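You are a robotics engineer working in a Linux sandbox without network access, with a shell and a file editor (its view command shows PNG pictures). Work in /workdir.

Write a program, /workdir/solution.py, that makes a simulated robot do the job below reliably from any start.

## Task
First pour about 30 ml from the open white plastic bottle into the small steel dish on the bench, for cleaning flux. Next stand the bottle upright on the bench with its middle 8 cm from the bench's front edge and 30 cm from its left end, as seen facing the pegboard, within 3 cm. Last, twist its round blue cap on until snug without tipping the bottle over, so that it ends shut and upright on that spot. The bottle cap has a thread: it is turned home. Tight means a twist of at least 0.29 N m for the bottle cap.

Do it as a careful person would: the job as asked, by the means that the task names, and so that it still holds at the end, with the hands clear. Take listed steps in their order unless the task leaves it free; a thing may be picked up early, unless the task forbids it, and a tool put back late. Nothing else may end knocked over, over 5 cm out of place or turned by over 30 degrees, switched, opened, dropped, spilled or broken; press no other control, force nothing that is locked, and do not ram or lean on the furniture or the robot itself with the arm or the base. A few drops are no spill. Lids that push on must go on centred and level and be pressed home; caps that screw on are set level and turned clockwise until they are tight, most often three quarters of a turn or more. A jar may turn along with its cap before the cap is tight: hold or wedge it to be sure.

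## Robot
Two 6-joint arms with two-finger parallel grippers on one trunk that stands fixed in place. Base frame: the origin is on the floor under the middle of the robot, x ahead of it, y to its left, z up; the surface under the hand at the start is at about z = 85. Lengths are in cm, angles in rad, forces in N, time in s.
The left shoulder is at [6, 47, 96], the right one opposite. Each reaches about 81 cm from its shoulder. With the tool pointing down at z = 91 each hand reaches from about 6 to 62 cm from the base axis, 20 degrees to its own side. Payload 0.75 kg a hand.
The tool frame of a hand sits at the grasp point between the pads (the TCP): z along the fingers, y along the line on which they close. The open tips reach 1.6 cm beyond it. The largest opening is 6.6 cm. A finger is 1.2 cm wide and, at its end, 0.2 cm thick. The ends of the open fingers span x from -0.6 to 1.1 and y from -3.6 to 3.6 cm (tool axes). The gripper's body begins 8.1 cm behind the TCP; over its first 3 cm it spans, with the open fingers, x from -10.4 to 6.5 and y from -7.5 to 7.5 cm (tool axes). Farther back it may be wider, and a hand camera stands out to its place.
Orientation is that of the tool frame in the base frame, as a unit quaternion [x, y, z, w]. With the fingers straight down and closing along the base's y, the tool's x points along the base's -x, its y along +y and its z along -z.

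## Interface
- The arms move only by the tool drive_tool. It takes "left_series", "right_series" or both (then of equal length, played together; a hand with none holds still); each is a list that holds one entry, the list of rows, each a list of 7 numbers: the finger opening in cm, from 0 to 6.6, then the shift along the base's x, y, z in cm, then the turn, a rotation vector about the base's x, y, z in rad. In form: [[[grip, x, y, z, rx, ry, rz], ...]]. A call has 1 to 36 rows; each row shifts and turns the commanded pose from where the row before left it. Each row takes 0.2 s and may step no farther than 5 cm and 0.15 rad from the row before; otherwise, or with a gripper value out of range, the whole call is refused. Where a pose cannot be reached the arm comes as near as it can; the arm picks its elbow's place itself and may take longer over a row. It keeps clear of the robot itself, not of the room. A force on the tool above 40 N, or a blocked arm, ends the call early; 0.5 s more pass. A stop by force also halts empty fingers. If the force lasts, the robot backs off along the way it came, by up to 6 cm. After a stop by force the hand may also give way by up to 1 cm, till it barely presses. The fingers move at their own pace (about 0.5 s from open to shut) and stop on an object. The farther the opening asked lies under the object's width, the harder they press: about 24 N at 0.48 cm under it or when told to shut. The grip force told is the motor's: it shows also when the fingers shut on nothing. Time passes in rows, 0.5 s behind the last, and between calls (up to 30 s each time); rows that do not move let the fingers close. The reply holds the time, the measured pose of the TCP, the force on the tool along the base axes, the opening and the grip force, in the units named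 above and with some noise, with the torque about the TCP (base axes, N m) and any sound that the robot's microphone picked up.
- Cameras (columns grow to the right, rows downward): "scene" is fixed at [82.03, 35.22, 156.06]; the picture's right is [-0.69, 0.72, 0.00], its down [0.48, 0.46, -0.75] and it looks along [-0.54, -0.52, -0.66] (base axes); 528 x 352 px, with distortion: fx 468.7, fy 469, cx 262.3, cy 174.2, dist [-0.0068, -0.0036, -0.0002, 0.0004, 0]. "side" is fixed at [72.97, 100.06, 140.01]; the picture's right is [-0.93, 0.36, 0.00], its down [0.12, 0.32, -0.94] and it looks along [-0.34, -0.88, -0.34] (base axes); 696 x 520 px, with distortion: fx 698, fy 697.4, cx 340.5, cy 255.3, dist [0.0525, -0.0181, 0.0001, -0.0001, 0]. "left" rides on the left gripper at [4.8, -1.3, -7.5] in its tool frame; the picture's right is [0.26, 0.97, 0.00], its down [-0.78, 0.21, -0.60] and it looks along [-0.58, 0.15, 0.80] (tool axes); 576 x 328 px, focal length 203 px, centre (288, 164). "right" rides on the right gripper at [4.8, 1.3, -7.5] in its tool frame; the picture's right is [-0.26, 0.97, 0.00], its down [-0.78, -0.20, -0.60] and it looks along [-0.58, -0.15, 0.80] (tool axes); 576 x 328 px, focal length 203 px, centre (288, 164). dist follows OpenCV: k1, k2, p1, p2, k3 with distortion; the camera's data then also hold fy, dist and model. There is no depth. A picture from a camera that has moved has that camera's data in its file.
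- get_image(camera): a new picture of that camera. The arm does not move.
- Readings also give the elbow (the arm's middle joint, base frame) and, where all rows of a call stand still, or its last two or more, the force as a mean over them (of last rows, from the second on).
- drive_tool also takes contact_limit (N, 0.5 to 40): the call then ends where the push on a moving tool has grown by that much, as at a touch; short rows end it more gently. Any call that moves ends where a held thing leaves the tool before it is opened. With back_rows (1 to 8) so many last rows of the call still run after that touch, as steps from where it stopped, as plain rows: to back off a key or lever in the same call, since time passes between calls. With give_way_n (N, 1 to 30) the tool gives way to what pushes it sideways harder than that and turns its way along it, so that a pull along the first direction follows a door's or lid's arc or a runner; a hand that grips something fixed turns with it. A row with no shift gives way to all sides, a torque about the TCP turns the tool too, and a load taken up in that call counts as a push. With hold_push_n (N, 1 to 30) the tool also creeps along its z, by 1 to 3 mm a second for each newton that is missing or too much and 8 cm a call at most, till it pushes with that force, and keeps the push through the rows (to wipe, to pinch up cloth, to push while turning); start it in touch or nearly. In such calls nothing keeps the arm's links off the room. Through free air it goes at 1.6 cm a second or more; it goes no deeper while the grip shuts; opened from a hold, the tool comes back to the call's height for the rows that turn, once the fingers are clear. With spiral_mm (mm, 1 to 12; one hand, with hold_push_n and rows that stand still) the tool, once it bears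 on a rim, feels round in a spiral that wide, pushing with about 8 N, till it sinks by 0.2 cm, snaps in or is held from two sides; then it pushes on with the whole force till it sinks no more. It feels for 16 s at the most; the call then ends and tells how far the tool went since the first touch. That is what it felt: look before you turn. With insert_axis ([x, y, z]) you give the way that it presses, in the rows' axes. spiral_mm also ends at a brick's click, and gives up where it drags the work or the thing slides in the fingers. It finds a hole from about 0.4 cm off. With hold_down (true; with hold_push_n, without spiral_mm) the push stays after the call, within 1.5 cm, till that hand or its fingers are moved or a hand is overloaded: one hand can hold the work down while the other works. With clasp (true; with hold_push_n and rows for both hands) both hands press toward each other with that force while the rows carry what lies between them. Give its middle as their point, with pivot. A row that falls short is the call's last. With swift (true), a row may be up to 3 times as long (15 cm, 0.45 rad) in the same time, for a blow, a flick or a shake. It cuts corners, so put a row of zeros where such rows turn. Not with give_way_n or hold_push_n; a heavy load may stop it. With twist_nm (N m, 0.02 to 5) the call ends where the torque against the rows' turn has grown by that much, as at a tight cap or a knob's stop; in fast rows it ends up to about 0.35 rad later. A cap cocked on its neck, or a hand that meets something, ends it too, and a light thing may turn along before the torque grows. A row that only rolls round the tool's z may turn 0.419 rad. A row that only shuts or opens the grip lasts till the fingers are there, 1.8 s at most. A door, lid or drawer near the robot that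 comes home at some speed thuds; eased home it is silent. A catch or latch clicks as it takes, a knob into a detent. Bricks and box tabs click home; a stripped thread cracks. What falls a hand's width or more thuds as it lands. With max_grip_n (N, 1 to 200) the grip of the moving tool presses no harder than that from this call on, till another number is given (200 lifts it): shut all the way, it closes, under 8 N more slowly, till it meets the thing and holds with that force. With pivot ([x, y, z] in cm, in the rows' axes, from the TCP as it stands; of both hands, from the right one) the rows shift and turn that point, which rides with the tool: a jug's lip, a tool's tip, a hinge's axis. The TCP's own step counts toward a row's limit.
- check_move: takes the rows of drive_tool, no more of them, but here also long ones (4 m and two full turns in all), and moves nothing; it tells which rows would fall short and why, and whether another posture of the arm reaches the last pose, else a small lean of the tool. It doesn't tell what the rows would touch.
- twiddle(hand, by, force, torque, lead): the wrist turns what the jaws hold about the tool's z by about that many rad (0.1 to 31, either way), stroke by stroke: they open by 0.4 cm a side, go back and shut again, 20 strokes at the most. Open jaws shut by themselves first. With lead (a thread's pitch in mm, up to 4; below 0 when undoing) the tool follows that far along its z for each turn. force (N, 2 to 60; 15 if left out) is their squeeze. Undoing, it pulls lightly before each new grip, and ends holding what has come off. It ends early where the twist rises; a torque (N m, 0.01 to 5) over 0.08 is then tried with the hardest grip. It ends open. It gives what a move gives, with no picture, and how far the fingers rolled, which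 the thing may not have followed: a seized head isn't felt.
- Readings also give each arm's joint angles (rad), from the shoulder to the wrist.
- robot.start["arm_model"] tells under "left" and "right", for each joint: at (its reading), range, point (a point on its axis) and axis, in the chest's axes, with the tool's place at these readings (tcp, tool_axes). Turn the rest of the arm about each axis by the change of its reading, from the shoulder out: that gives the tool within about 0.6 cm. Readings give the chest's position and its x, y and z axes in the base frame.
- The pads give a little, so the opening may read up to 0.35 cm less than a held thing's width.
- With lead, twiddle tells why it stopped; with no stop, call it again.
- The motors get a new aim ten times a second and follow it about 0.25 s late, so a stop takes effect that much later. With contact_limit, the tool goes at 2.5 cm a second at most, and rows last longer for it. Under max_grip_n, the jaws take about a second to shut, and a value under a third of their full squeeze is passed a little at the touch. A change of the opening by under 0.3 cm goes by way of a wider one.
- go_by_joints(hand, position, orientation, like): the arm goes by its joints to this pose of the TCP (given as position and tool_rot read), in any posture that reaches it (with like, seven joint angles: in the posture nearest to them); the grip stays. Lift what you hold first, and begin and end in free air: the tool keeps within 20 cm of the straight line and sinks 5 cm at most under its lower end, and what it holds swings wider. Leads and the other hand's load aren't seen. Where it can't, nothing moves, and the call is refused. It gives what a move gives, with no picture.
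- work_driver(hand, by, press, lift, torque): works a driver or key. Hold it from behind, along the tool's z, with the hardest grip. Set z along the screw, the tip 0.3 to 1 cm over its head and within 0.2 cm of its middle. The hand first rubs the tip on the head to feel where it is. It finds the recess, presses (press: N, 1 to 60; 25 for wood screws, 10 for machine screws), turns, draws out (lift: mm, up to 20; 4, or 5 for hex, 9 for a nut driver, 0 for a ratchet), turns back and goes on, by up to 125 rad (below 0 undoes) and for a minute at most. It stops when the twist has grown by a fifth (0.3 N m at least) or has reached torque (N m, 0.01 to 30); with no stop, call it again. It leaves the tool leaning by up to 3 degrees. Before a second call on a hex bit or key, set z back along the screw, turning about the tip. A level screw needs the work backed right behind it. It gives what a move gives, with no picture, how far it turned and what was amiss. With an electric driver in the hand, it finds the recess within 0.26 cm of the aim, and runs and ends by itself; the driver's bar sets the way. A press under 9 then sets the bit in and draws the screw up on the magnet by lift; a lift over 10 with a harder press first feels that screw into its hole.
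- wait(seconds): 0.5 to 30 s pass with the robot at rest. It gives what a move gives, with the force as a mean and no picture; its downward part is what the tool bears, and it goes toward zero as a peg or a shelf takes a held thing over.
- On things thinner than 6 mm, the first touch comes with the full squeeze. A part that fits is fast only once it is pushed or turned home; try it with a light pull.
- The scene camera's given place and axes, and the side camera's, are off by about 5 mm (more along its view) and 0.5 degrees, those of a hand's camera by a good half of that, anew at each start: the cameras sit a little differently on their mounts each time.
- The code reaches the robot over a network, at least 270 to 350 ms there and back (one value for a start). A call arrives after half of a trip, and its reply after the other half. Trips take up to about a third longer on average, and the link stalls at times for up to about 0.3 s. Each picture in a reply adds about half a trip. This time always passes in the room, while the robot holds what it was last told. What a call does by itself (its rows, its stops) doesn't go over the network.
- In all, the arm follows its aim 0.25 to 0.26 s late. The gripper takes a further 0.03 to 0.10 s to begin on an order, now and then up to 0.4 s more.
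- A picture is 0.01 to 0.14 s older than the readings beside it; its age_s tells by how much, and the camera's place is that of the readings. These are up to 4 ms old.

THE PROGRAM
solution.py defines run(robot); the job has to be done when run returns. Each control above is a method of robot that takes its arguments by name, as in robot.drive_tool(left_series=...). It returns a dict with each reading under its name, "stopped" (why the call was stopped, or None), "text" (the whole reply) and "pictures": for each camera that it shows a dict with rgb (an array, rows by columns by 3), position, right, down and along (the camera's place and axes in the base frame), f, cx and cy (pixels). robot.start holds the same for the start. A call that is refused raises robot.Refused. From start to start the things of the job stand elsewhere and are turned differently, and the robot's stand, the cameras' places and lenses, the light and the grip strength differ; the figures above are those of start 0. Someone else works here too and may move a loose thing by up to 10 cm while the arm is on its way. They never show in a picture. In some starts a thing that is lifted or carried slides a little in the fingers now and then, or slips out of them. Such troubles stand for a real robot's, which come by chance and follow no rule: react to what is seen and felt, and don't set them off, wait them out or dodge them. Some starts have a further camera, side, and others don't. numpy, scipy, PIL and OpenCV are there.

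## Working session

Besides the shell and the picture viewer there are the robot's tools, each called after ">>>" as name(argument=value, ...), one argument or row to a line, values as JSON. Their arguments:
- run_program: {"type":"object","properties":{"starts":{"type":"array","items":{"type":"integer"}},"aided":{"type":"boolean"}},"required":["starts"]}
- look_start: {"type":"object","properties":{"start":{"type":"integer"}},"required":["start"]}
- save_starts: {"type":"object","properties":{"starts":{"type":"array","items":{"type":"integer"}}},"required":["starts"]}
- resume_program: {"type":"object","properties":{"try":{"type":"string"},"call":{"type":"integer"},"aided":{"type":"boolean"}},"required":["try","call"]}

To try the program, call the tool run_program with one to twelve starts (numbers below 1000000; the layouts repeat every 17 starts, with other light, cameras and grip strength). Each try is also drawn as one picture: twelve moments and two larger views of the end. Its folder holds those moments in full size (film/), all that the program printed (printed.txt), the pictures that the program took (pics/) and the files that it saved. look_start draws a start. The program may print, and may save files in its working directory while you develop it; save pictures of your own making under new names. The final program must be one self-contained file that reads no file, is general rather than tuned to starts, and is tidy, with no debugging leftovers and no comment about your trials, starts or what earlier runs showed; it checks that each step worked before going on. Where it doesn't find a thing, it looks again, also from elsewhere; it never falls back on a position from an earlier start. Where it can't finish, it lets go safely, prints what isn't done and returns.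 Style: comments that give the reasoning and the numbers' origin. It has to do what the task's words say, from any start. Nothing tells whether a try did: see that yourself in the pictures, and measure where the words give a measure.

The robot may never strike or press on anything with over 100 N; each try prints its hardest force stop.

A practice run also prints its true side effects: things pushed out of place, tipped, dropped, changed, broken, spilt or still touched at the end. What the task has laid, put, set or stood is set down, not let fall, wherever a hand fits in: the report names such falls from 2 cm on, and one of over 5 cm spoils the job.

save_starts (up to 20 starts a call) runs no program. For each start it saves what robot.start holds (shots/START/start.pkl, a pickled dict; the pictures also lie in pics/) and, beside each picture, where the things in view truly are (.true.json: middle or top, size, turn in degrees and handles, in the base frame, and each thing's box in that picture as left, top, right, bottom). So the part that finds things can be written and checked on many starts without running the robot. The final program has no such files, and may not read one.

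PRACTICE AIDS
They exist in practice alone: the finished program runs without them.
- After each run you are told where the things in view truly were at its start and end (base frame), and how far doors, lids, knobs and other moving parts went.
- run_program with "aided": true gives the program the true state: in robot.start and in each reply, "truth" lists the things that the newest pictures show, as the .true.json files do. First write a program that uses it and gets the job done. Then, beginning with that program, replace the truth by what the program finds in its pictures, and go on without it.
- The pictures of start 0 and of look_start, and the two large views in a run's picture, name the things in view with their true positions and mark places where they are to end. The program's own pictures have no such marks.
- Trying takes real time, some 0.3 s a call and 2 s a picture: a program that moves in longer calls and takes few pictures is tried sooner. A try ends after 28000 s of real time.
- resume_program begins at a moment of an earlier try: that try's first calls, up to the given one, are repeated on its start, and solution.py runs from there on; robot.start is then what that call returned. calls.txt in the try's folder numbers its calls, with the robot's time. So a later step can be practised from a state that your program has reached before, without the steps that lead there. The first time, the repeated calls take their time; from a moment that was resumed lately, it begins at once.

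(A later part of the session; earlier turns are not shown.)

>>> run_program(
  starts=[101,102,103,104,105,106,107,108,109,110,111,112],
  aided=true,
)

```text
start 101: the program ran to its end; ended at 400 s after 231 calls; force stops 0; side effects: none; picture: runs/024_start101/film.png
truly, at the start (base frame, cm): alcohol bottle middle [41.8, 9.1, 91.4], turned -78.0 degrees; steel dish middle [29.5, 22.1, 86.6], turned 128.0 degrees; bench left end top [41.0, 10.0, 85.0], turned -90.0 degrees; bottle cap middle [30.0, -10.0, 85.8], turned -90.0 degrees; flux brush middle [49.2, 16.4, 86.0], turned -86.0 degrees; spare memory chip middle [50.2, -6.5, 85.8], turned -95.0 degrees; windowed chip middle [50.3, -12.2, 85.9], turned -92.0 degrees; tester socket lever middle [53.5, -21.0, 90.1], turned to 0.0 degrees (shut 0.0, open 85.0); chip tray middle [52.2, -10.0, 85.4], turned -90.0 degrees; spare memory chip middle [54.2, -6.5, 85.8], turned -86.0 degrees; windowed chip middle [54.1, -12.2, 85.9], turned -87.0 degrees; cartridge middle [60.9, 9.8, 86.0], turned -93.0 degrees; test key middle [54.2, -27.0, 87.8], slid to -0.0 (shut 0.0, open 0.2); memory chip tester middle [56.8, -24.0, 87.2], turned -90.0 degrees; cartridge middle [60.9, 2.3, 86.0], turned -85.0 degrees; block battery middle [60.2, -16.4, 85.8], turned -6.0 degrees
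truly, at the end (base frame, cm): alcohol bottle middle [29.3, -0.2, 91.4], turned -87.0 degrees; steel dish middle [29.5, 22.1, 86.6], turned 128.0 degrees; bench left end top [41.0, 10.0, 85.0], turned -90.0 degrees; bottle cap middle [29.3, -0.2, 97.4], turned -95.0 degrees; tester socket lever middle [53.5, -21.0, 90.1], turned to 0.0 degrees (shut 0.0, open 85.0); test key middle [54.2, -27.0, 87.8], slid to -0.0 (shut 0.0, open 0.2); flux brush middle [49.2, 16.4, 86.0], turned -86.0 degrees; windowed chip middle [50.3, -12.2, 85.9], turned -92.0 degrees; memory chip tester middle [56.8, -24.0, 87.2], turned -90.0 degrees; windowed chip middle [54.1, -12.2, 85.9], turned -87.0 degrees; chip tray middle [52.2, -10.0, 85.4], turned -90.0 degrees; spare memory chip middle [50.2, -6.5, 85.8], turned -95.0 degrees
truly, parts that move: tester socket lever turns from 0 (shut) to 85 (open) degrees: 0 at the start, 0 to 0 on the way, 0 at the end; test key slides from 0 (shut) to 2 (open) mm: -0 at the start, -0 to -0 on the way, -0 at the end; eraser drawer slides from 0 (shut) to 85 (open) mm: 0 at the start, 0 to 0 on the way, 0 at the end; eraser timer dial turns from 0 (shut) to 270 (open) degrees: 0 at the start, 0 to 0 on the way, 0 at the end; eraser start key slides from 0 (shut) to 2 (open) mm: -0 at the start, -0 to -0 on the way, -0 at the end
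Done: about 36 ml are poured, the bottle stands on its spot, and its cap is tight.

start 102: the program ran to its end; ended at 367 s after 218 calls; force stops 0; side effects: none; picture: runs/024_start102/film.png
truly, at the start (base frame, cm): alcohol bottle middle [48.3, -4.0, 91.4], turned 78.0 degrees; steel dish middle [37.6, 10.8, 86.6], turned -155.0 degrees; bench left end top [46.0, 0.0, 85.0], turned -90.0 degrees; bottle cap middle [35.0, -20.0, 85.8], turned -90.0 degrees; windowed chip middle [55.3, -22.2, 85.9], turned -92.0 degrees; spare memory chip middle [55.2, -16.5, 85.8], turned -95.0 degrees; tester socket lever middle [58.5, -31.0, 90.1], turned to 0.0 degrees (shut 0.0, open 85.0); flux brush middle [54.2, -3.2, 86.0], turned -86.0 degrees; chip tray middle [57.2, -20.0, 85.4], turned -90.0 degrees; windowed chip middle [59.1, -22.2, 85.9], turned -87.0 degrees; spare memory chip middle [59.2, -16.5, 85.8], turned -86.0 degrees; test key middle [59.2, -37.0, 87.8], slid to -0.0 (shut 0.0, open 0.2); memory chip tester middle [61.8, -34.0, 87.2], turned -90.0 degrees
truly, at the end (base frame, cm): alcohol bottle middle [35.0, -9.9, 91.4], turned 78.0 degrees; steel dish middle [37.6, 10.8, 86.6], turned -155.0 degrees; bench left end top [46.0, 0.0, 85.0], turned -90.0 degrees; bottle cap middle [35.0, -9.9, 97.4], turned -102.0 degrees; tester socket lever middle [58.5, -31.0, 90.1], turned to 0.0 degrees (shut 0.0, open 85.0); windowed chip middle [55.3, -22.2, 85.9], turned -92.0 degrees; spare memory chip middle [55.2, -16.5, 85.8], turned -95.0 degrees; test key middle [59.2, -37.0, 87.8], slid to -0.0 (shut 0.0, open 0.2); chip tray middle [57.2, -20.0, 85.4], turned -90.0 degrees
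truly, parts that move: tester socket lever turns from 0 (shut) to 85 (open) degrees: 0 at the start, 0 to 0 on the way, 0 at the end; test key slides from 0 (shut) to 2 (open) mm: -0 at the start, -0 to -0 on the way, -0 at the end; eraser drawer slides from 0 (shut) to 85 (open) mm: 0 at the start, 0 to 0 on the way, 0 at the end; eraser start key slides from 0 (shut) to 2 (open) mm: -0 at the start, -0 to -0 on the way, -0 at the end; eraser timer dial turns from 0 (shut) to 270 (open) degrees: 0 at the start, 0 to 0 on the way, 0 at the end
Done: about 31 ml are poured, the bottle stands on its spot, and its cap is tight.

start 103: the program ran to its end; ended at 352 s after 209 calls; force stops 0; side effects: none; picture: runs/024_start103/film.png
truly, at the start (base frame, cm): alcohol bottle middle [41.1, 3.0, 91.4], turned -84.0 degrees; steel dish middle [42.1, 20.4, 86.6], turned 90.0 degrees; bench left end top [46.0, 5.0, 85.0], turned -90.0 degrees; bottle cap middle [35.0, -15.0, 85.8], turned -90.0 degrees; flux brush middle [54.2, 14.0, 86.0], turned -86.0 degrees; spare memory chip middle [55.2, -11.5, 85.8], turned -95.0 degrees; windowed chip middle [55.3, -17.2, 85.9], turned -92.0 degrees; chip tray middle [57.2, -15.0, 85.4], turned -90.0 degrees; spare memory chip middle [59.2, -11.5, 85.8], turned -86.0 degrees; windowed chip middle [59.1, -17.2, 85.9], turned -87.0 degrees; tester socket lever middle [58.5, -26.1, 90.1], turned to 0.0 degrees (shut 0.0, open 85.0); test key middle [59.2, -32.0, 87.8], slid to -0.0 (shut 0.0, open 0.2)
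truly, at the end (base frame, cm): alcohol bottle middle [35.5, -5.0, 91.4], turned -90.0 degrees; steel dish middle [42.1, 20.4, 86.6], turned 90.0 degrees; bench left end top [46.0, 5.0, 85.0], turned -90.0 degrees; bottle cap middle [35.5, -5.0, 97.4], turned 73.0 degrees; tester socket lever middle [58.5, -26.1, 90.1], turned to 0.0 degrees (shut 0.0, open 85.0); windowed chip middle [55.3, -17.2, 85.9], turned -92.0 degrees; test key middle [59.2, -32.0, 87.8], slid to -0.0 (shut 0.0, open 0.2); flux brush middle [54.2, 14.0, 86.0], turned -86.0 degrees
truly, parts that move: tester socket lever turns from 0 (shut) to 85 (open) degrees: 0 at the start, 0 to 0 on the way, 0 at the end; test key slides from 0 (shut) to 2 (open) mm: -0 at the start, -0 to -0 on the way, -0 at the end
Done: about 32 ml are poured, the bottle stands on its spot, and its cap is tight.

start 104: the program ran to its end; ended at 416 s after 235 calls; force stops 0; side effects: none; picture: runs/024_start104/film.png
truly, at the start (base frame, cm): alcohol bottle middle [28.4, 8.2, 91.4], turned 166.0 degrees; steel dish middle [40.8, 14.9, 86.6], turned 1.0 degrees; bench left end top [41.0, 5.0, 85.0], turned -90.0 degrees; bottle cap middle [30.0, -15.0, 85.8], turned -90.0 degrees; flux brush middle [49.2, 12.5, 86.0], turned -86.0 degrees; spare memory chip middle [50.2, -11.5, 85.8], turned -95.0 degrees; windowed chip middle [50.3, -17.2, 85.9], turned -92.0 degrees; chip tray middle [52.2, -15.0, 85.4], turned -90.0 degrees; spare memory chip middle [54.2, -11.5, 85.8], turned -86.0 degrees; windowed chip middle [54.1, -17.2, 85.9], turned -87.0 degrees; tester socket lever middle [53.5, -26.1, 90.1], turned to 0.0 degrees (shut 0.0, open 85.0); cartridge middle [60.9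, 4.8, 86.0], turned -93.0 degrees; cartridge middle [60.9, -2.7, 86.0], turned -85.0 degrees; block battery middle [60.1, -21.4, 85.8], turned -6.0 degrees; memory chip tester middle [56.7, -29.0, 87.2], turned -90.0 degrees; block battery middle [62.0, -28.1, 88.8], turned -90.0 degrees
truly, at the end (base frame, cm): alcohol bottle middle [30.6, -4.3, 91.4], turned 152.0 degrees; steel dish middle [40.8, 14.9, 86.6], turned 1.0 degrees; bench left end top [41.0, 5.0, 85.0], turned -90.0 degrees; bottle cap middle [30.6, -4.3, 97.4], turned -106.0 degrees; tester socket lever middle [53.5, -26.1, 90.1], turned to 0.0 degrees (shut 0.0, open 85.0); windowed chip middle [50.3, -17.2, 85.9], turned -92.0 degrees; flux brush middle [49.2, 12.5, 86.0], turned -86.0 degrees; spare memory chip middle [50.2, -11.5, 85.8], turned -95.0 degrees; memory chip tester middle [56.7, -29.0, 87.2], turned -90.0 degrees; chip tray middle [52.2, -15.0, 85.4], turned -90.0 degrees; windowed chip middle [54.1, -17.2, 85.9], turned -87.0 degrees; spare memory chip middle [54.2, -11.5, 85.8], turned -86.0 degrees
truly, parts that move: tester socket lever turns from 0 (shut) to 85 (open) degrees: 0 at the start, 0 to 0 on the way, 0 at the end; test key slides from 0 (shut) to 2 (open) mm: -0 at the start, -0 to -0 on the way, -0 at the end; eraser start key slides from 0 (shut) to 2 (open) mm: -0 at the start, -0 to -0 on the way, -0 at the end
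Starting afresh: the bottle left the left hand
Done: about 34 ml are poured, the bottle stands on its spot, and its cap is tight.

start 105: the program ran to its end; ended at 324 s after 116 calls; force stops 0; side effects: alcohol tipped; spilled 56 ml or g; something was spilt; picture: runs/024_start105/film.png
truly, at the start (base frame, cm): alcohol bottle middle [37.6, 8.4, 91.4], turned 119.0 degrees; steel dish middle [28.8, 20.5, 86.6], turned 87.0 degrees; bench left end top [41.0, 5.0, 85.0], turned -90.0 degrees; bottle cap middle [30.0, -15.0, 85.8], turned -90.0 degrees; flux brush middle [49.2, 11.1, 86.0], turned -86.0 degrees; spare memory chip middle [50.2, -11.5, 85.8], turned -95.0 degrees; windowed chip middle [50.3, -17.2, 85.9], turned -92.0 degrees; chip tray middle [52.2, -15.0, 85.4], turned -90.0 degrees; spare memory chip middle [54.2, -11.5, 85.8], turned -86.0 degrees; windowed chip middle [54.1, -17.2, 85.9], turned -87.0 degrees; tester socket lever middle [53.5, -26.1, 90.1], turned to 0.0 degrees (shut 0.0, open 85.0); cartridge middle [60.9, -2.7, 86.0], turned -85.0 degrees; cartridge middle [60.9, 4.8, 86.0], turned -93.0 degrees; block battery middle [60.1, -21.4, 85.8], turned -6.0 degrees; test key middle [54.2, -32.0, 87.8], slid to -0.0 (shut 0.0, open 0.2); memory chip tester middle [56.7, -29.0, 87.2], turned -90.0 degrees
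truly, at the end (base frame, cm): alcohol bottle middle [30.3, 12.5, 87.6], turned 90.0 degrees; steel dish middle [28.8, 20.5, 86.6], turned 87.0 degrees; bench left end top [41.0, 5.0, 85.0], turned -90.0 degrees; bottle cap middle [30.0, -15.0, 85.8], turned -90.0 degrees; tester socket lever middle [53.5, -26.1, 90.1], turned to 0.0 degrees (shut 0.0, open 85.0); test key middle [54.2, -32.0, 87.8], slid to -0.0 (shut 0.0, open 0.2); windowed chip middle [50.3, -17.2, 85.9], turned -92.0 degrees; spare memory chip middle [50.2, -11.5, 85.8], turned -95.0 degrees; chip tray middle [52.2, -15.0, 85.4], turned -90.0 degrees; memory chip tester middle [56.7, -29.0, 87.2], turned -90.0 degrees; windowed chip middle [54.1, -17.2, 85.9], turned -87.0 degrees; flux brush middle [49.2, 11.1, 86.0], turned -86.0 degrees; spare memory chip middle [54.2, -11.5, 85.8], turned -86.0 degrees; block battery middle [62.0, -28.1, 88.8], turned -90.0 degrees
truly, parts that move: tester socket lever turns from 0 (shut) to 85 (open) degrees: 0 at the start, 0 to 0 on the way, 0 at the end; test key slides from 0 (shut) to 2 (open) mm: -0 at the start, -0 to -0 on the way, -0 at the end; eraser drawer slides from 0 (shut) to 85 (open) mm: 0 at the start, 0 to 0 on the way, 0 at the end; eraser start key slides from 0 (shut) to 2 (open) mm: -0 at the start, -0 to -0 on the way, -0 at the end
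Starting afresh: the bottle left the left hand
Starting afresh: the bottle is out of the left hand's reach
Starting afresh: the bottle is out of the left hand's reach
Starting afresh: the bottle is out of the left hand's reach
Starting afresh: the bottle is out of the left hand's reach
Starting afresh: the bottle is out of the left hand's reach
Starting afresh: the bottle is out of the left hand's reach
Not done: pouring 30 ml into the dish; standing the bottle on its spot; twisting the cap tight

start 106: the program ran to its end; ended at 364 s after 206 calls; force stops 0; side effects: none; picture: runs/024_start106/film.png
truly, at the start (base frame, cm): alcohol bottle middle [42.1, -8.4, 91.4], turned -154.0 degrees; steel dish middle [42.6, 13.4, 86.6], turned 84.0 degrees; bench left end top [41.0, 5.0, 85.0], turned -90.0 degrees; bottle cap middle [30.0, -15.0, 85.8], turned -90.0 degrees; windowed chip middle [50.3, -17.2, 85.9], turned -92.0 degrees; spare memory chip middle [50.2, -11.5, 85.8], turned -95.0 degrees; tester socket lever middle [53.5, -26.1, 90.1], turned to 0.0 degrees (shut 0.0, open 85.0); chip tray middle [52.2, -15.0, 85.4], turned -90.0 degrees; windowed chip middle [54.1, -17.2, 85.9], turned -87.0 degrees; spare memory chip middle [54.2, -11.5, 85.8], turned -86.0 degrees; test key middle [54.2, -32.0, 87.8], slid to -0.0 (shut 0.0, open 0.2); flux brush middle [54.2, 5.0, 86.0], turned -86.0 degrees; memory chip tester middle [56.7, -29.0, 87.2], turned -90.0 degrees; block battery middle [60.1, -21.4, 85.8], turned -6.0 degrees; block battery middle [62.0, -28.1, 88.8], turned -90.0 degrees; cartridge middle [60.9, -2.7, 86.0], turned -85.0 degrees
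truly, at the end (base frame, cm): alcohol bottle middle [29.8, -3.9, 91.4], turned -154.0 degrees; steel dish middle [42.6, 13.4, 86.6], turned 84.0 degrees; bench left end top [41.0, 5.0, 85.0], turned -90.0 degrees; bottle cap middle [29.8, -3.9, 97.4], turned 76.0 degrees; tester socket lever middle [53.5, -26.1, 90.1], turned to 0.0 degrees (shut 0.0, open 85.0); test key middle [54.2, -32.0, 87.8], slid to -0.0 (shut 0.0, open 0.2); windowed chip middle [50.3, -17.2, 85.9], turned -92.0 degrees; spare memory chip middle [50.2, -11.5, 85.8], turned -95.0 degrees; memory chip tester middle [56.7, -29.0, 87.2], turned -90.0 degrees; chip tray middle [52.2, -15.0, 85.4], turned -90.0 degrees; windowed chip middle [54.1, -17.2, 85.9], turned -87.0 degrees; spare memory chip middle [54.2, -11.5, 85.8], turned -86.0 degrees
truly, parts that move: tester socket lever turns from 0 (shut) to 85 (open) degrees: 0 at the start, 0 to 0 on the way, 0 at the end; test key slides from 0 (shut) to 2 (open) mm: -0 at the start, -0 to -0 on the way, -0 at the end; eraser drawer slides from 0 (shut) to 85 (open) mm: 0 at the start, 0 to 0 on the way, 0 at the end; eraser start key slides from 0 (shut) to 2 (open) mm: -0 at the start, -0 to -0 on the way, -0 at the end
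Done: about 29 ml are poured, the bottle stands on its spot, and its cap is tight.

start 107: the program ran to its end; ended at 354 s after 203 calls; force stops 0; side effects: none; picture: runs/024_start107/film.png
truly, at the start (base frame, cm): alcohol bottle middle [43.5, -7.2, 91.4], turned -175.0 degrees; steel dish middle [42.9, 14.8, 86.6], turned -78.0 degrees; bench left end top [41.0, 5.0, 85.0], turned -90.0 degrees; bottle cap middle [30.0, -15.0, 85.8], turned -90.0 degrees; tester socket lever middle [53.5, -26.0, 90.1], turned to 0.0 degrees (shut 0.0, open 85.0); windowed chip middle [50.3, -17.2, 85.9], turned -92.0 degrees; test key middle [54.2, -32.0, 87.8], slid to -0.0 (shut 0.0, open 0.2); spare memory chip middle [50.2, -11.5, 85.8], turned -95.0 degrees; chip tray middle [52.2, -15.0, 85.4], turned -90.0 degrees; windowed chip middle [54.1, -17.2, 85.9], turned -87.0 degrees; flux brush middle [49.2, 1.1, 86.0], turned -86.0 degrees; memory chip tester middle [56.8, -29.0, 87.2], turned -90.0 degrees; spare memory chip middle [54.2, -11.5, 85.8], turned -86.0 degrees; block battery middle [62.0, -28.0, 88.8], turned -90.0 degrees; block battery middle [60.2, -21.4, 85.8], turned -6.0 degrees; eraser timer dial middle [67.4, -21.2, 88.4], turned to 0.0 degrees (shut 0.0, open 270.0)
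truly, at the end (base frame, cm): alcohol bottle middle [29.7, -4.6, 91.4], turned -176.0 degrees; steel dish middle [42.9, 14.8, 86.6], turned -77.0 degrees; bench left end top [41.0, 5.0, 85.0], turned -90.0 degrees; bottle cap middle [29.7, -4.6, 97.4], turned 69.0 degrees; tester socket lever middle [53.5, -26.0, 90.1], turned to 0.0 degrees (shut 0.0, open 85.0); test key middle [54.2, -32.0, 87.8], slid to -0.0 (shut 0.0, open 0.2); windowed chip middle [50.3, -17.2, 85.9], turned -92.0 degrees; spare memory chip middle [50.2, -11.5, 85.8], turned -95.0 degrees; chip tray middle [52.2, -15.0, 85.4], turned -90.0 degrees; memory chip tester middle [56.8, -29.0, 87.2], turned -90.0 degrees; windowed chip middle [54.1, -17.2, 85.9], turned -87.0 degrees; spare memory chip middle [54.2, -11.5, 85.8], turned -86.0 degrees
truly, parts that move: tester socket lever turns from 0 (shut) to 85 (open) degrees: 0 at the start, 0 to 0 on the way, 0 at the end; test key slides from 0 (shut) to 2 (open) mm: -0 at the start, -0 to -0 on the way, -0 at the end; eraser timer dial turns from 0 (shut) to 270 (open) degrees: 0 at the start, 0 to 0 on the way, 0 at the end; eraser start key slides from 0 (shut) to 2 (open) mm: -0 at the start, -0 to -0 on the way, -0 at the end
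Done: about 34 ml are poured, the bottle stands on its spot, and its cap is tight.

start 108: the program ran to its end; ended at 401 s after 233 calls; force stops 0; side effects: none; picture: runs/024_start108/film.png
truly, at the start (base frame, cm): alcohol bottle middle [43.1, -7.4, 91.4], turned 122.0 degrees; steel dish middle [27.5, 5.8, 86.6], turned -124.0 degrees; bench left end top [41.0, 5.0, 85.0], turned -90.0 degrees; bottle cap middle [30.0, -15.0, 85.8], turned -90.0 degrees; windowed chip middle [50.3, -17.2, 85.9], turned -92.0 degrees; tester socket lever middle [53.5, -26.1, 90.1], turned to 0.0 degrees (shut 0.0, open 85.0); spare memory chip middle [50.2, -11.5, 85.8], turned -95.0 degrees; chip tray middle [52.2, -15.0, 85.4], turned -90.0 degrees; windowed chip middle [54.1, -17.2, 85.9], turned -87.0 degrees; spare memory chip middle [54.2, -11.5, 85.8], turned -86.0 degrees; flux brush middle [53.0, 5.0, 86.0], turned -86.0 degrees; test key middle [54.2, -32.0, 87.8], slid to -0.0 (shut 0.0, open 0.2); memory chip tester middle [56.7, -29.0, 87.2], turned -90.0 degrees; block battery middle [60.1, -21.4, 85.8], turned -6.0 degrees; block battery middle [62.0, -28.1, 88.8], turned -90.0 degrees; cartridge middle [60.9, 4.8, 86.0], turned -93.0 degrees
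truly, at the end (base frame, cm): alcohol bottle middle [30.2, -5.5, 91.4], turned 120.0 degrees; steel dish middle [27.5, 5.8, 86.6], turned -124.0 degrees; bench left end top [41.0, 5.0, 85.0], turned -90.0 degrees; bottle cap middle [30.2, -5.5, 97.4], turned 19.0 degrees; tester socket lever middle [53.5, -26.1, 90.1], turned to 0.0 degrees (shut 0.0, open 85.0); test key middle [54.2, -32.0, 87.8], slid to -0.0 (shut 0.0, open 0.2); windowed chip middle [50.3, -17.2, 85.9], turned -92.0 degrees; spare memory chip middle [50.2, -11.5, 85.8], turned -95.0 degrees; memory chip tester middle [56.7, -29.0, 87.2], turned -90.0 degrees; chip tray middle [52.2, -15.0, 85.4], turned -90.0 degrees; windowed chip middle [54.1, -17.2, 85.9], turned -87.0 degrees; spare memory chip middle [54.2, -11.5, 85.8], turned -86.0 degrees
truly, parts that move: tester socket lever turns from 0 (shut) to 85 (open) degrees: 0 at the start, 0 to 0 on the way, 0 at the end; test key slides from 0 (shut) to 2 (open) mm: -0 at the start, -0 to -0 on the way, -0 at the end; eraser start key slides from 0 (shut) to 2 (open) mm: -0 at the start, -0 to -0 on the way, -0 at the end; eraser timer dial turns from 0 (shut) to 270 (open) degrees: 0 at the start, 0 to 0 on the way, 0 at the end
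Done: about 33 ml are poured, the bottle stands on its spot, and its cap is tight.

start 109: the program ran to its end; ended at 384 s after 215 calls; force stops 0; side effects: none; picture: runs/024_start109/film.png
truly, at the start (base frame, cm): alcohol bottle middle [31.0, 5.3, 91.4], turned 117.0 degrees; steel dish middle [41.8, 14.0, 86.6], turned 7.0 degrees; bench left end top [41.0, 5.0, 85.0], turned -90.0 degrees; bottle cap middle [30.0, -15.0, 85.8], turned -90.0 degrees; flux brush middle [49.2, 12.1, 86.0], turned -86.0 degrees; spare memory chip middle [50.2, -11.5, 85.8], turned -95.0 degrees; windowed chip middle [50.3, -17.2, 85.9], turned -92.0 degrees; chip tray middle [52.2, -15.0, 85.4], turned -90.0 degrees; tester socket lever middle [53.5, -26.1, 90.1], turned to 0.0 degrees (shut 0.0, open 85.0); spare memory chip middle [54.2, -11.5, 85.8], turned -86.0 degrees; windowed chip middle [54.1, -17.2, 85.9], turned -87.0 degrees; cartridge middle [60.9, 4.8, 86.0], turned -93.0 degrees; test key middle [54.2, -32.0, 87.8], slid to -0.0 (shut 0.0, open 0.2); memory chip tester middle [56.7, -29.0, 87.2], turned -90.0 degrees; block battery middle [60.1, -21.4, 85.8], turned -6.0 degrees; cartridge middle [60.9, -2.7, 86.0], turned -85.0 degrees
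truly, at the end (base frame, cm): alcohol bottle middle [30.1, -5.0, 91.4], turned 118.0 degrees; steel dish middle [41.8, 14.0, 86.6], turned 7.0 degrees; bench left end top [41.0, 5.0, 85.0], turned -90.0 degrees; bottle cap middle [30.1, -5.0, 97.4], turned 77.0 degrees; tester socket lever middle [53.5, -26.1, 90.1], turned to 0.0 degrees (shut 0.0, open 85.0); test key middle [54.2, -32.0, 87.8], slid to -0.0 (shut 0.0, open 0.2); windowed chip middle [50.3, -17.2, 85.9], turned -92.0 degrees; flux brush middle [49.2, 12.1, 86.0], turned -86.0 degrees; spare memory chip middle [50.2, -11.5, 85.8], turned -95.0 degrees; memory chip tester middle [56.7, -29.0, 87.2], turned -90.0 degrees; chip tray middle [52.2, -15.0, 85.4], turned -90.0 degrees; windowed chip middle [54.1, -17.2, 85.9], turned -87.0 degrees; spare memory chip middle [54.2, -11.5, 85.8], turned -86.0 degrees
truly, parts that move: tester socket lever turns from 0 (shut) to 85 (open) degrees: 0 at the start, 0 to 0 on the way, 0 at the end; test key slides from 0 (shut) to 2 (open) mm: -0 at the start, -0 to -0 on the way, -0 at the end; eraser drawer slides from 0 (shut) to 85 (open) mm: 0 at the start, 0 to 0 on the way, 0 at the end; eraser start key slides from 0 (shut) to 2 (open) mm: -0 at the start, -0 to -0 on the way, -0 at the end
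Done: about 28 ml are poured, the bottle stands on its spot, and its cap is tight.

start 110: the program ran to its end; ended at 376 s after 213 calls; force stops 0; side effects: none; picture: runs/024_start110/film.png
truly, at the start (base frame, cm): alcohol bottle middle [31.2, 5.2, 91.4], turned -95.0 degrees; steel dish middle [31.4, 14.9, 86.6], turned -29.0 degrees; bench left end top [41.0, 0.0, 85.0], turned -90.0 degrees; bottle cap middle [30.0, -20.0, 85.8], turned -90.0 degrees; spare memory chip middle [50.2, -16.5, 85.8], turned -95.0 degrees; flux brush middle [49.2, 8.4, 86.0], turned -86.0 degrees; windowed chip middle [50.3, -22.2, 85.9], turned -92.0 degrees; chip tray middle [52.2, -20.0, 85.4], turned -90.0 degrees; spare memory chip middle [54.2, -16.5, 85.8], turned -86.0 degrees; windowed chip middle [54.1, -22.2, 85.9], turned -87.0 degrees; cartridge middle [60.9, -7.7, 86.0], turned -85.0 degrees; cartridge middle [60.9, -0.2, 86.0], turned -93.0 degrees; test key middle [54.2, -37.0, 87.8], slid to -0.0 (shut 0.0, open 0.2); block battery middle [60.1, -26.4, 85.8], turned -6.0 degrees; memory chip tester middle [56.7, -34.0, 87.2], turned -90.0 degrees
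truly, at the end (base frame, cm): alcohol bottle middle [30.3, -9.3, 91.4], turned -96.0 degrees; steel dish middle [31.4, 14.9, 86.6], turned -29.0 degrees; bench left end top [41.0, 0.0, 85.0], turned -90.0 degrees; bottle cap middle [30.3, -9.3, 97.4], turned -98.0 degrees; tester socket lever middle [53.5, -31.1, 90.1], turned to 0.0 degrees (shut 0.0, open 85.0); windowed chip middle [50.3, -22.2, 85.9], turned -92.0 degrees; test key middle [54.2, -37.0, 87.8], slid to -0.0 (shut 0.0, open 0.2); spare memory chip middle [50.2, -16.5, 85.8], turned -95.0 degrees; chip tray middle [52.2, -20.0, 85.4], turned -90.0 degrees; windowed chip middle [54.1, -22.2, 85.9], turned -87.0 degrees; memory chip tester middle [56.7, -34.0, 87.2], turned -90.0 degrees; spare memory chip middle [54.2, -16.5, 85.8], turned -86.0 degrees; flux brush middle [49.2, 8.4, 86.0], turned -86.0 degrees
truly, parts that move: test key slides from 0 (shut) to 2 (open) mm: -0 at the start, -0 to -0 on the way, -0 at the end; tester socket lever turns from 0 (shut) to 85 (open) degrees: 0 at the start, 0 to 0 on the way, 0 at the end
Done: about 32 ml are poured, the bottle stands on its spot, and its cap is tight.

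start 111: the program ran to its end; ended at 362 s after 214 calls; force stops 0; side effects: none; picture: runs/024_start111/film.png
truly, at the start (base frame, cm): alcohol bottle middle [48.5, 5.9, 91.4], turned 82.0 degrees; steel dish middle [32.5, 6.5, 86.6], turned 39.0 degrees; bottle cap middle [35.0, -20.0, 85.8], turned -90.0 degrees; spare memory chip middle [55.2, -16.5, 85.8], turned -95.0 degrees; windowed chip middle [55.3, -22.2, 85.9], turned -92.0 degrees; chip tray middle [57.2, -20.0, 85.4], turned -90.0 degrees; flux brush middle [57.0, 0.0, 86.0], turned -86.0 degrees; spare memory chip middle [59.2, -16.5, 85.8], turned -86.0 degrees; windowed chip middle [59.1, -22.2, 85.9], turned -87.0 degrees; tester socket lever middle [58.5, -31.1, 90.1], turned to 0.0 degrees (shut 0.0, open 85.0)
truly, at the end (base frame, cm): alcohol bottle middle [35.4, -10.0, 91.4], turned 77.0 degrees; steel dish middle [32.5, 6.5, 86.6], turned 39.0 degrees; bench left end top [46.0, 0.0, 85.0], turned -90.0 degrees; bottle cap middle [35.4, -10.0, 97.4], turned 75.0 degrees; tester socket lever middle [58.5, -31.1, 90.1], turned to 0.0 degrees (shut 0.0, open 85.0); windowed chip middle [55.3, -22.2, 85.9], turned -92.0 degrees; spare memory chip middle [55.2, -16.5, 85.8], turned -95.0 degrees; chip tray middle [57.2, -20.0, 85.4], turned -90.0 degrees
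truly, parts that move: tester socket lever turns from 0 (shut) to 85 (open) degrees: 0 at the start, 0 to 0 on the way, 0 at the end; test key slides from 0 (shut) to 2 (open) mm: -0 at the start, -0 to -0 on the way, -0 at the end; eraser start key slides from 0 (shut) to 2 (open) mm: -0 at the start, -0 to -0 on the way, -0 at the end; eraser drawer slides from 0 (shut) to 85 (open) mm: 0 at the start, 0 to 0 on the way, 0 at the end; eraser timer dial turns from 0 (shut) to 270 (open) degrees: 0 at the start, 0 to 0 on the way, 0 at the end
Done: about 33 ml are poured, the bottle stands on its spot, and its cap is tight.

start 112: the program ran to its end; ended at 347 s after 209 calls; force stops 0; side effects: none; picture: runs/024_start112/film.png
truly, at the start (base frame, cm): alcohol bottle middle [44.8, -1.0, 91.4], turned -100.0 degrees; steel dish middle [33.4, 5.9, 86.6], turned -134.0 degrees; bench left end top [41.0, 5.0, 85.0], turned -90.0 degrees; bottle cap middle [30.0, -15.0, 85.8], turned -90.0 degrees; spare memory chip middle [50.2, -11.5, 85.8], turned -95.0 degrees; windowed chip middle [50.3, -17.2, 85.9], turned -92.0 degrees; flux brush middle [52.4, 5.0, 86.0], turned -86.0 degrees; chip tray middle [52.2, -15.0, 85.4], turned -90.0 degrees; tester socket lever middle [53.5, -26.0, 90.1], turned to 0.0 degrees (shut 0.0, open 85.0); spare memory chip middle [54.2, -11.5, 85.8], turned -86.0 degrees; windowed chip middle [54.1, -17.2, 85.9], turned -87.0 degrees; test key middle [54.2, -32.0, 87.8], slid to -0.0 (shut 0.0, open 0.2); cartridge middle [60.9, 4.8, 86.0], turned -93.0 degrees; memory chip tester middle [56.8, -29.0, 87.2], turned -90.0 degrees; block battery middle [60.2, -21.4, 85.8], turned -6.0 degrees; cartridge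 middle [60.9, -2.7, 86.0], turned -85.0 degrees
truly, at the end (base frame, cm): alcohol bottle middle [30.1, -4.0, 91.4], turned -121.0 degrees; steel dish middle [33.4, 5.9, 86.6], turned -134.0 degrees; bench left end top [41.0, 5.0, 85.0], turned -90.0 degrees; bottle cap middle [30.1, -4.0, 97.4], turned 83.0 degrees; tester socket lever middle [53.5, -26.0, 90.1], turned to 0.0 degrees (shut 0.0, open 85.0); test key middle [54.2, -32.0, 87.8], slid to -0.0 (shut 0.0, open 0.2); windowed chip middle [50.3, -17.2, 85.9], turned -92.0 degrees; spare memory chip middle [50.2, -11.5, 85.8], turned -95.0 degrees; memory chip tester middle [56.8, -29.0, 87.2], turned -90.0 degrees; chip tray middle [52.2, -15.0, 85.4], turned -90.0 degrees; windowed chip middle [54.1, -17.2, 85.9], turned -87.0 degrees
truly, parts that move: tester socket lever turns from 0 (shut) to 85 (open) degrees: 0 at the start, 0 to 0 on the way, 0 at the end; test key slides from 0 (shut) to 2 (open) mm: -0 at the start, -0 to -0 on the way, -0 at the end; eraser start key slides from 0 (shut) to 2 (open) mm: -0 at the start, -0 to -0 on the way, -0 at the end; eraser drawer slides from 0 (shut) to 85 (open) mm: 0 at the start, 0 to 0 on the way, 0 at the end
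Done: about 31 ml are poured, the bottle stands on its spot, and its cap is tight.
```

```bash
cd /workdir && head -60 runs/024_start105/notes.txt | cut -c1-260; echo ------; grep -n -B12 -A6 TROUBLE runs/024_start104/notes.txt | cut -c1-260; ls runs/024_start105
```

```text
5 c6 p3  candidates bottle [37.04, 7.45, 0.83] [60.45, -22.08, 0.47] [56.94, -16.11, 0.43] <b [37.6, 8.4, 91.4] t0 y119>
5 c6 p3  candidates dish [28.39, 19.82, 1.2] [29.43, 27.8, 0.52] [65.87, -11.62, 0.41] <d [28.8, 20.5, 86.6] t0 y87>
5 c6 p3  candidates cap [29.26, -16.12, 1.48] [58.7, -22.52, 1.0] [53.4, -19.26, 0.77] <c [30.0, -15.0, 85.8] t0 y-90>
5 c6 p3  edges scene [29.36, -5.68, 85.0]
5 c6 p3  edges side [29.27, -5.4, 85.0]
38 c7 p3   way -20.0 0.46 3.99
42 c9 p4  locate bottle [37.04, 7.45, 85.0] [37.51, 9.09, 84.97] [0.02, -0.04, 1.0] 0.59 <b [37.6, 8.4, 91.4] t0 y119>
42 c10 p5  spot scene [37.04, 7.45, 85.06] 0.47 [29.36, -5.68, 85.0] arm [37.51, 9.09, 85.0] <b [37.6, 8.4, 91.4] t0 y119>
42 c10 p5   way -20.0 0.44 2.97
47 c12 p6  near [29.95, 12.01, 94.93] [[37.81, 9.1, 84.92], [-0.45, -2.41], 0.67] <b [37.6, 8.4, 91.4] t0 y119>
52 c14 p6    settle left [-0.09, 0.04, -0.09] [0.21, 0.17, -0.54]
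52 c15 p7  near [33.59, 10.18, 92.08] [[37.83, 8.72, 84.89], [0.03, -0.08], 0.66] <b [37.6, 8.4, 91.4] t0 y119>
55 c17 p8  near [37.67, 8.68, 90.93] [[37.9, 8.73, 84.86], [0.24, 0.12], 0.56] <b [37.6, 8.4, 91.4] t0 y119>
58 c19 p9   hold left [5.21, 0.17, 3.12] [-0.88, -0.01, -0.48] 0.5 slid 0.24 <b [37.6, 8.3, 91.4] t0 y119>
59 c21 p10   hold left [5.37, -0.06, 2.96] [-0.88, -0.0, -0.47] 0.53 slid 0.25 <b [37.6, 8.4, 92.5] t0 y119>
61 c23 p11   hold left [5.36, -0.08, 2.97] [-0.88, 0.0, -0.47] 0.54 slid 0.03 <b [37.6, 8.4, 93.4] t0 y119>
63 c25 p12   hold left [5.33, -0.05, 2.94] [-0.88, -0.0, -0.47] 0.55 slid 0.05 <b [37.6, 8.3, 94.7] t0 y119>
65 c27 p13   hold left [5.36, -0.06, 2.97] [-0.88, 0.0, -0.47] 0.56 slid 0.06 <b [37.6, 8.3, 96.5] t0 y119>
65 c27 p13  pour plan -50.55 -50.55 0.42 41.48 50.0 26 4.79
65 c27 p13   travel left [25.37, 23.57, 97.42] 2.5 [0.9, 2.5, 2.5, 2.5, 2.5]
69 c28 p13   ! drive_tool stopped in row 11 (left hand): the held thing left the tool; the commanded pose is now the measured one {}
69 c28 p13 TROUBLE the bottle left the left hand <b [30.3, 12.5, 87.6] t90 y90> <c [30.0, -15.0, 85.8] t0 y-90> <d [28.8, 20.5, 86.6] t0 y87>
81 c36 p17  candidates dish [28.39, 19.82, 1.21] [72.5, -7.78, 0.45] [74.68, 5.92, 0.43] <d [28.8, 20.5, 86.6] t0 y87>
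90 c37 p17   way -20.0 0.45 3.17
94 c39 p18  locate bottle [38.03, 8.6, 84.89] [49.2, 6.22, 86.09] [0.07, 0.03, 1.0] 0.44 <b [30.3, 12.5, 87.6] t90 y90>
94 c39 p18   way -15.0 0.36 6.29
98 c41 p19  locate bottle [49.2, 6.22, 85.0] <b [30.3, 12.5, 87.6] t90 y90>
106 c47 p23  candidates bottle [60.44, -22.18, 0.43] [27.76, 13.6, 0.43] [61.87, -15.84, 0.41] <b [30.3, 12.5, 87.6] t90 y90>
106 c47 p23 TROUBLE the bottle is out of the left hand's reach <b [30.3, 12.5, 87.6] t90 y90> <c [30.0, -15.0, 85.8] t0 y-90> <d [28.8, 20.5, 86.6] t0 y87>
128 c55 p27  candidates bottle [27.15, 23.68, 0.43] [56.85, -18.43, 0.4] [27.89, 14.98, 0.4] <b [30.3, 12.5, 87.6] t90 y90>
145 c56 p27   way 5.0 0.45 1.57
148 c58 p28  locate bottle [27.15, 23.68, 85.0] <b [30.3, 12.5, 87.6] t90 y90>
156 c64 p32  candidates bottle [60.42, -22.13, 0.47] [59.92, -15.74, 0.45] [27.68, 11.35, 0.38] <b [30.3, 12.5, 87.6] t90 y90>
156 c64 p32 TROUBLE the bottle is out of the left hand's reach <b [30.3, 12.5, 87.6] t90 y90> <c [30.0, -15.0, 85.8] t0 y-90> <d [28.8, 20.5, 86.6] t0 y87>
182 c72 p36  candidates bottle [60.41, -22.14, 0.47] [60.45, -16.74, 0.45] [27.14, 23.64, 0.39] <b [30.3, 12.5, 87.6] t90 y90>
197 c73 p36 TROUBLE the bottle is out of the left hand's reach <b [30.3, 12.5, 87.6] t90 y90> <c [30.0, -15.0, 85.8] t0 y-90> <d [28.8, 20.5, 86.6] t0 y87>
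204 c80 p40  candidates bottle [27.82, 14.68, 0.5] [60.42, -22.08, 0.46] [60.6, -15.79, 0.43] <b [30.3, 12.5, 87.6] t90 y90>
219 c81 p40   way -95.0 0.47 2.06
224 c83 p41  locate bottle [27.82, 14.68, 85.0] <b [30.3, 12.5, 87.6] t90 y90>
234 c89 p45  candidates bottle [60.42, -22.08, 0.46] [27.12, 23.81, 0.45] [27.75, 13.65, 0.45] <b [30.3, 12.5, 87.6] t90 y90>
234 c89 p45 TROUBLE the bottle is out of the left hand's reach <b [30.3, 12.5, 87.6] t90 y90> <c [30.0, -15.0, 85.8] t0 y-90> <d [28.8, 20.5, 86.6] t0 y87>
258 c97 p49  candidates bottle [60.49, -21.98, 0.46] [27.18, 23.69, 0.45] [27.76, 13.66, 0.42] <b [30.3, 12.5, 87.6] t90 y90>
272 c98 p49 TROUBLE the bottle is out of the left hand's reach <b [30.3, 12.5, 87.6] t90 y90> <c [30.0, -15.0, 85.8] t0 y-90> <d [28.8, 20.5, 86.6] t0 y87>
280 c105 p53  candidates bottle [27.15, 23.73, 0.48] [60.42, -22.13, 0.47] [61.49, -15.96, 0.45] <b [30.3, 12.5, 87.6] t90 y90>
296 c106 p53   way 5.0 0.44 1.55
300 c108 p54  locate bottle [27.15, 23.73, 85.0] <b [30.3, 12.5, 87.6] t90 y90>
307 c114 p58  candidates bottle [60.44, -22.09, 0.47] [27.18, 23.77, 0.45] [27.66, 11.35, 0.43] <b [30.3, 12.5, 87.6] t90 y90>
307 c114 p58 TROUBLE the bottle is out of the left hand's reach <b [30.3, 12.5, 87.6] t90 y90> <c [30.0, -15.0, 85.8] t0 y-90> <d [28.8, 20.5, 86.6] t0 y87>
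------
7-42 c9 p4  locate bottle [29.35, 7.69, 85.0] [27.87, 9.56, 84.57] [0.05, -0.04, 1.0] 0.63 <b [28.4, 8.2, 91.4] t0 y166>
8-42 c10 p5  spot scene None None [30.75, -5.3, 85.0] arm [27.87, 9.56, 85.0] <b [28.4, 8.2, 91.4] t0 y166>
9-42 c11 p6  spot side [28.18, 7.67, 84.9] 0.65 [30.03, -5.05, 85.0] arm [27.87, 9.56, 85.0] <b [28.4, 8.2, 91.4] t0 y166>
10-42 c11 p6   way -20.0 0.54 7.73
11-49 c13 p7  near [20.37, 12.25, 93.58] [[29.78, 9.91, 84.81], [-2.27, -2.42], 0.66] <b [28.4, 8.2, 91.4] t0 y166>
12-54 c15 p7    settle left [-0.05, 0.06, 0.01] [0.09, 0.33, 0.24]
13-54 c16 p8  near [25.25, 11.02, 91.54] [[29.5, 9.36, 84.82], [1.04, 0.2], 0.64] <b [28.4, 8.2, 91.4] t0 y166>
14-58 c18 p9  near [29.51, 9.47, 90.83] [[29.29, 9.24, 84.88], [1.72, 0.07], 0.54] <b [28.4, 8.2, 91.4] t0 y166>
15-61 c19 p9    settle left [-0.07, -0.02, -0.25] [0.22, 0.04, -0.21]
16-63 c21 p10   hold left [5.8, 0.01, 2.97] [-0.9, 0.01, -0.44] 0.52 slid 0.35 <b [28.5, 8.4, 91.4] t0 y166>
17-65 c23 p11   hold left [5.89, -0.14, 2.78] [-0.9, 0.01, -0.43] 0.55 slid 0.23 <b [28.5, 8.2, 92.7] t1 y167>
18-67 c25 p12   hold left [5.93, -0.15, 2.81] [-0.9, 0.02, -0.43] 0.54 slid 0.06 <b [28.5, 8.2, 93.6] t1 y166>
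19:70 c26 p12 TROUBLE the bottle left the left hand <b [28.9, 7.8, 91.4] t0 y158> <c [30.0, -15.0, 85.8] t0 y-90> <d [40.8, 14.9, 86.6] t0 y1>
20-79 c29 p12   way -20.0 0.6 6.5
21-83 c31 p13  locate bottle [29.38, 9.44, 84.88] [28.07, 8.4, 84.44] [0.05, 0.01, 1.0] 0.6 <b [28.9, 7.8, 91.4] t0 y158>
22-83 c32 p14  spot scene None None [30.75, -5.3, 85.0] arm [28.07, 8.4, 85.0] <b [28.9, 7.8, 91.4] t0 y158>
23-83 c33 p15  spot side [28.51, 6.89, 84.76] 0.65 [30.03, -5.05, 85.0] arm [28.07, 8.4, 85.0] <b [28.9, 7.8, 91.4] t0 y158>
24-83 c33 p15   way -20.0 0.6 7.79
25-89 c35 p16  near [20.59, 11.33, 94.24] [[29.3, 9.11, 84.58], [1.77, -0.11], 0.67] <b [28.9, 7.8, 91.4] t0 y158>
calls.txt
film
film.png
log.pkl
notes.txt
p000_left_survey.pkl
p001_right_survey.pkl
p002_scene_survey.pkl
p003_side_survey.pkl
p004_left_grasp.pkl
p005_scene_grasp.pkl
p006_left_grasp.pkl
p007_left_grasp.pkl
p008_left_grasp.pkl
p009_left_grasp.pkl
p010_left_grasp.pkl
p011_left_grasp.pkl
p012_left_grasp.pkl
p013_left_grasp.pkl
p014_left_letgo.pkl
p015_right_letgo.pkl
p016_scene_letgo.pkl
p017_side_letgo.pkl
p018_left_grasp.pkl
p019_left_grasp.pkl
p020_left_grasp.pkl
p021_right_grasp.pkl
p022_scene_grasp.pkl
p023_side_grasp.pkl
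p024_left_letgo.pkl
p025_right_letgo.pkl
p026_scene_letgo.pkl
p027_side_letgo.pkl
p028_left_grasp.pkl
p029_left_grasp.pkl
p030_right_grasp.pkl
p031_scene_grasp.pkl
p032_side_grasp.pkl
p033_left_letgo.pkl
p034_right_letgo.pkl
p035_scene_letgo.pkl
p036_side_letgo.pkl
p037_left_letgo.pkl
p038_right_letgo.pkl
p039_scene_letgo.pkl
p040_side_letgo.pkl
p041_left_grasp.pkl
p042_left_grasp.pkl
p043_right_grasp.pkl
p044_scene_grasp.pkl
p045_side_grasp.pkl
p046_left_letgo.pkl
p047_right_letgo.pkl
p048_scene_letgo.pkl
p049_side_letgo.pkl
p050_left_letgo.pkl
p051_right_letgo.pkl
p052_scene_letgo.pkl
p053_side_letgo.pkl
p054_left_grasp.pkl
p055_left_grasp.pkl
p056_right_grasp.pkl
p057_scene_grasp.pkl
p058_side_grasp.pkl
pics
printed.txt
solution.py
```

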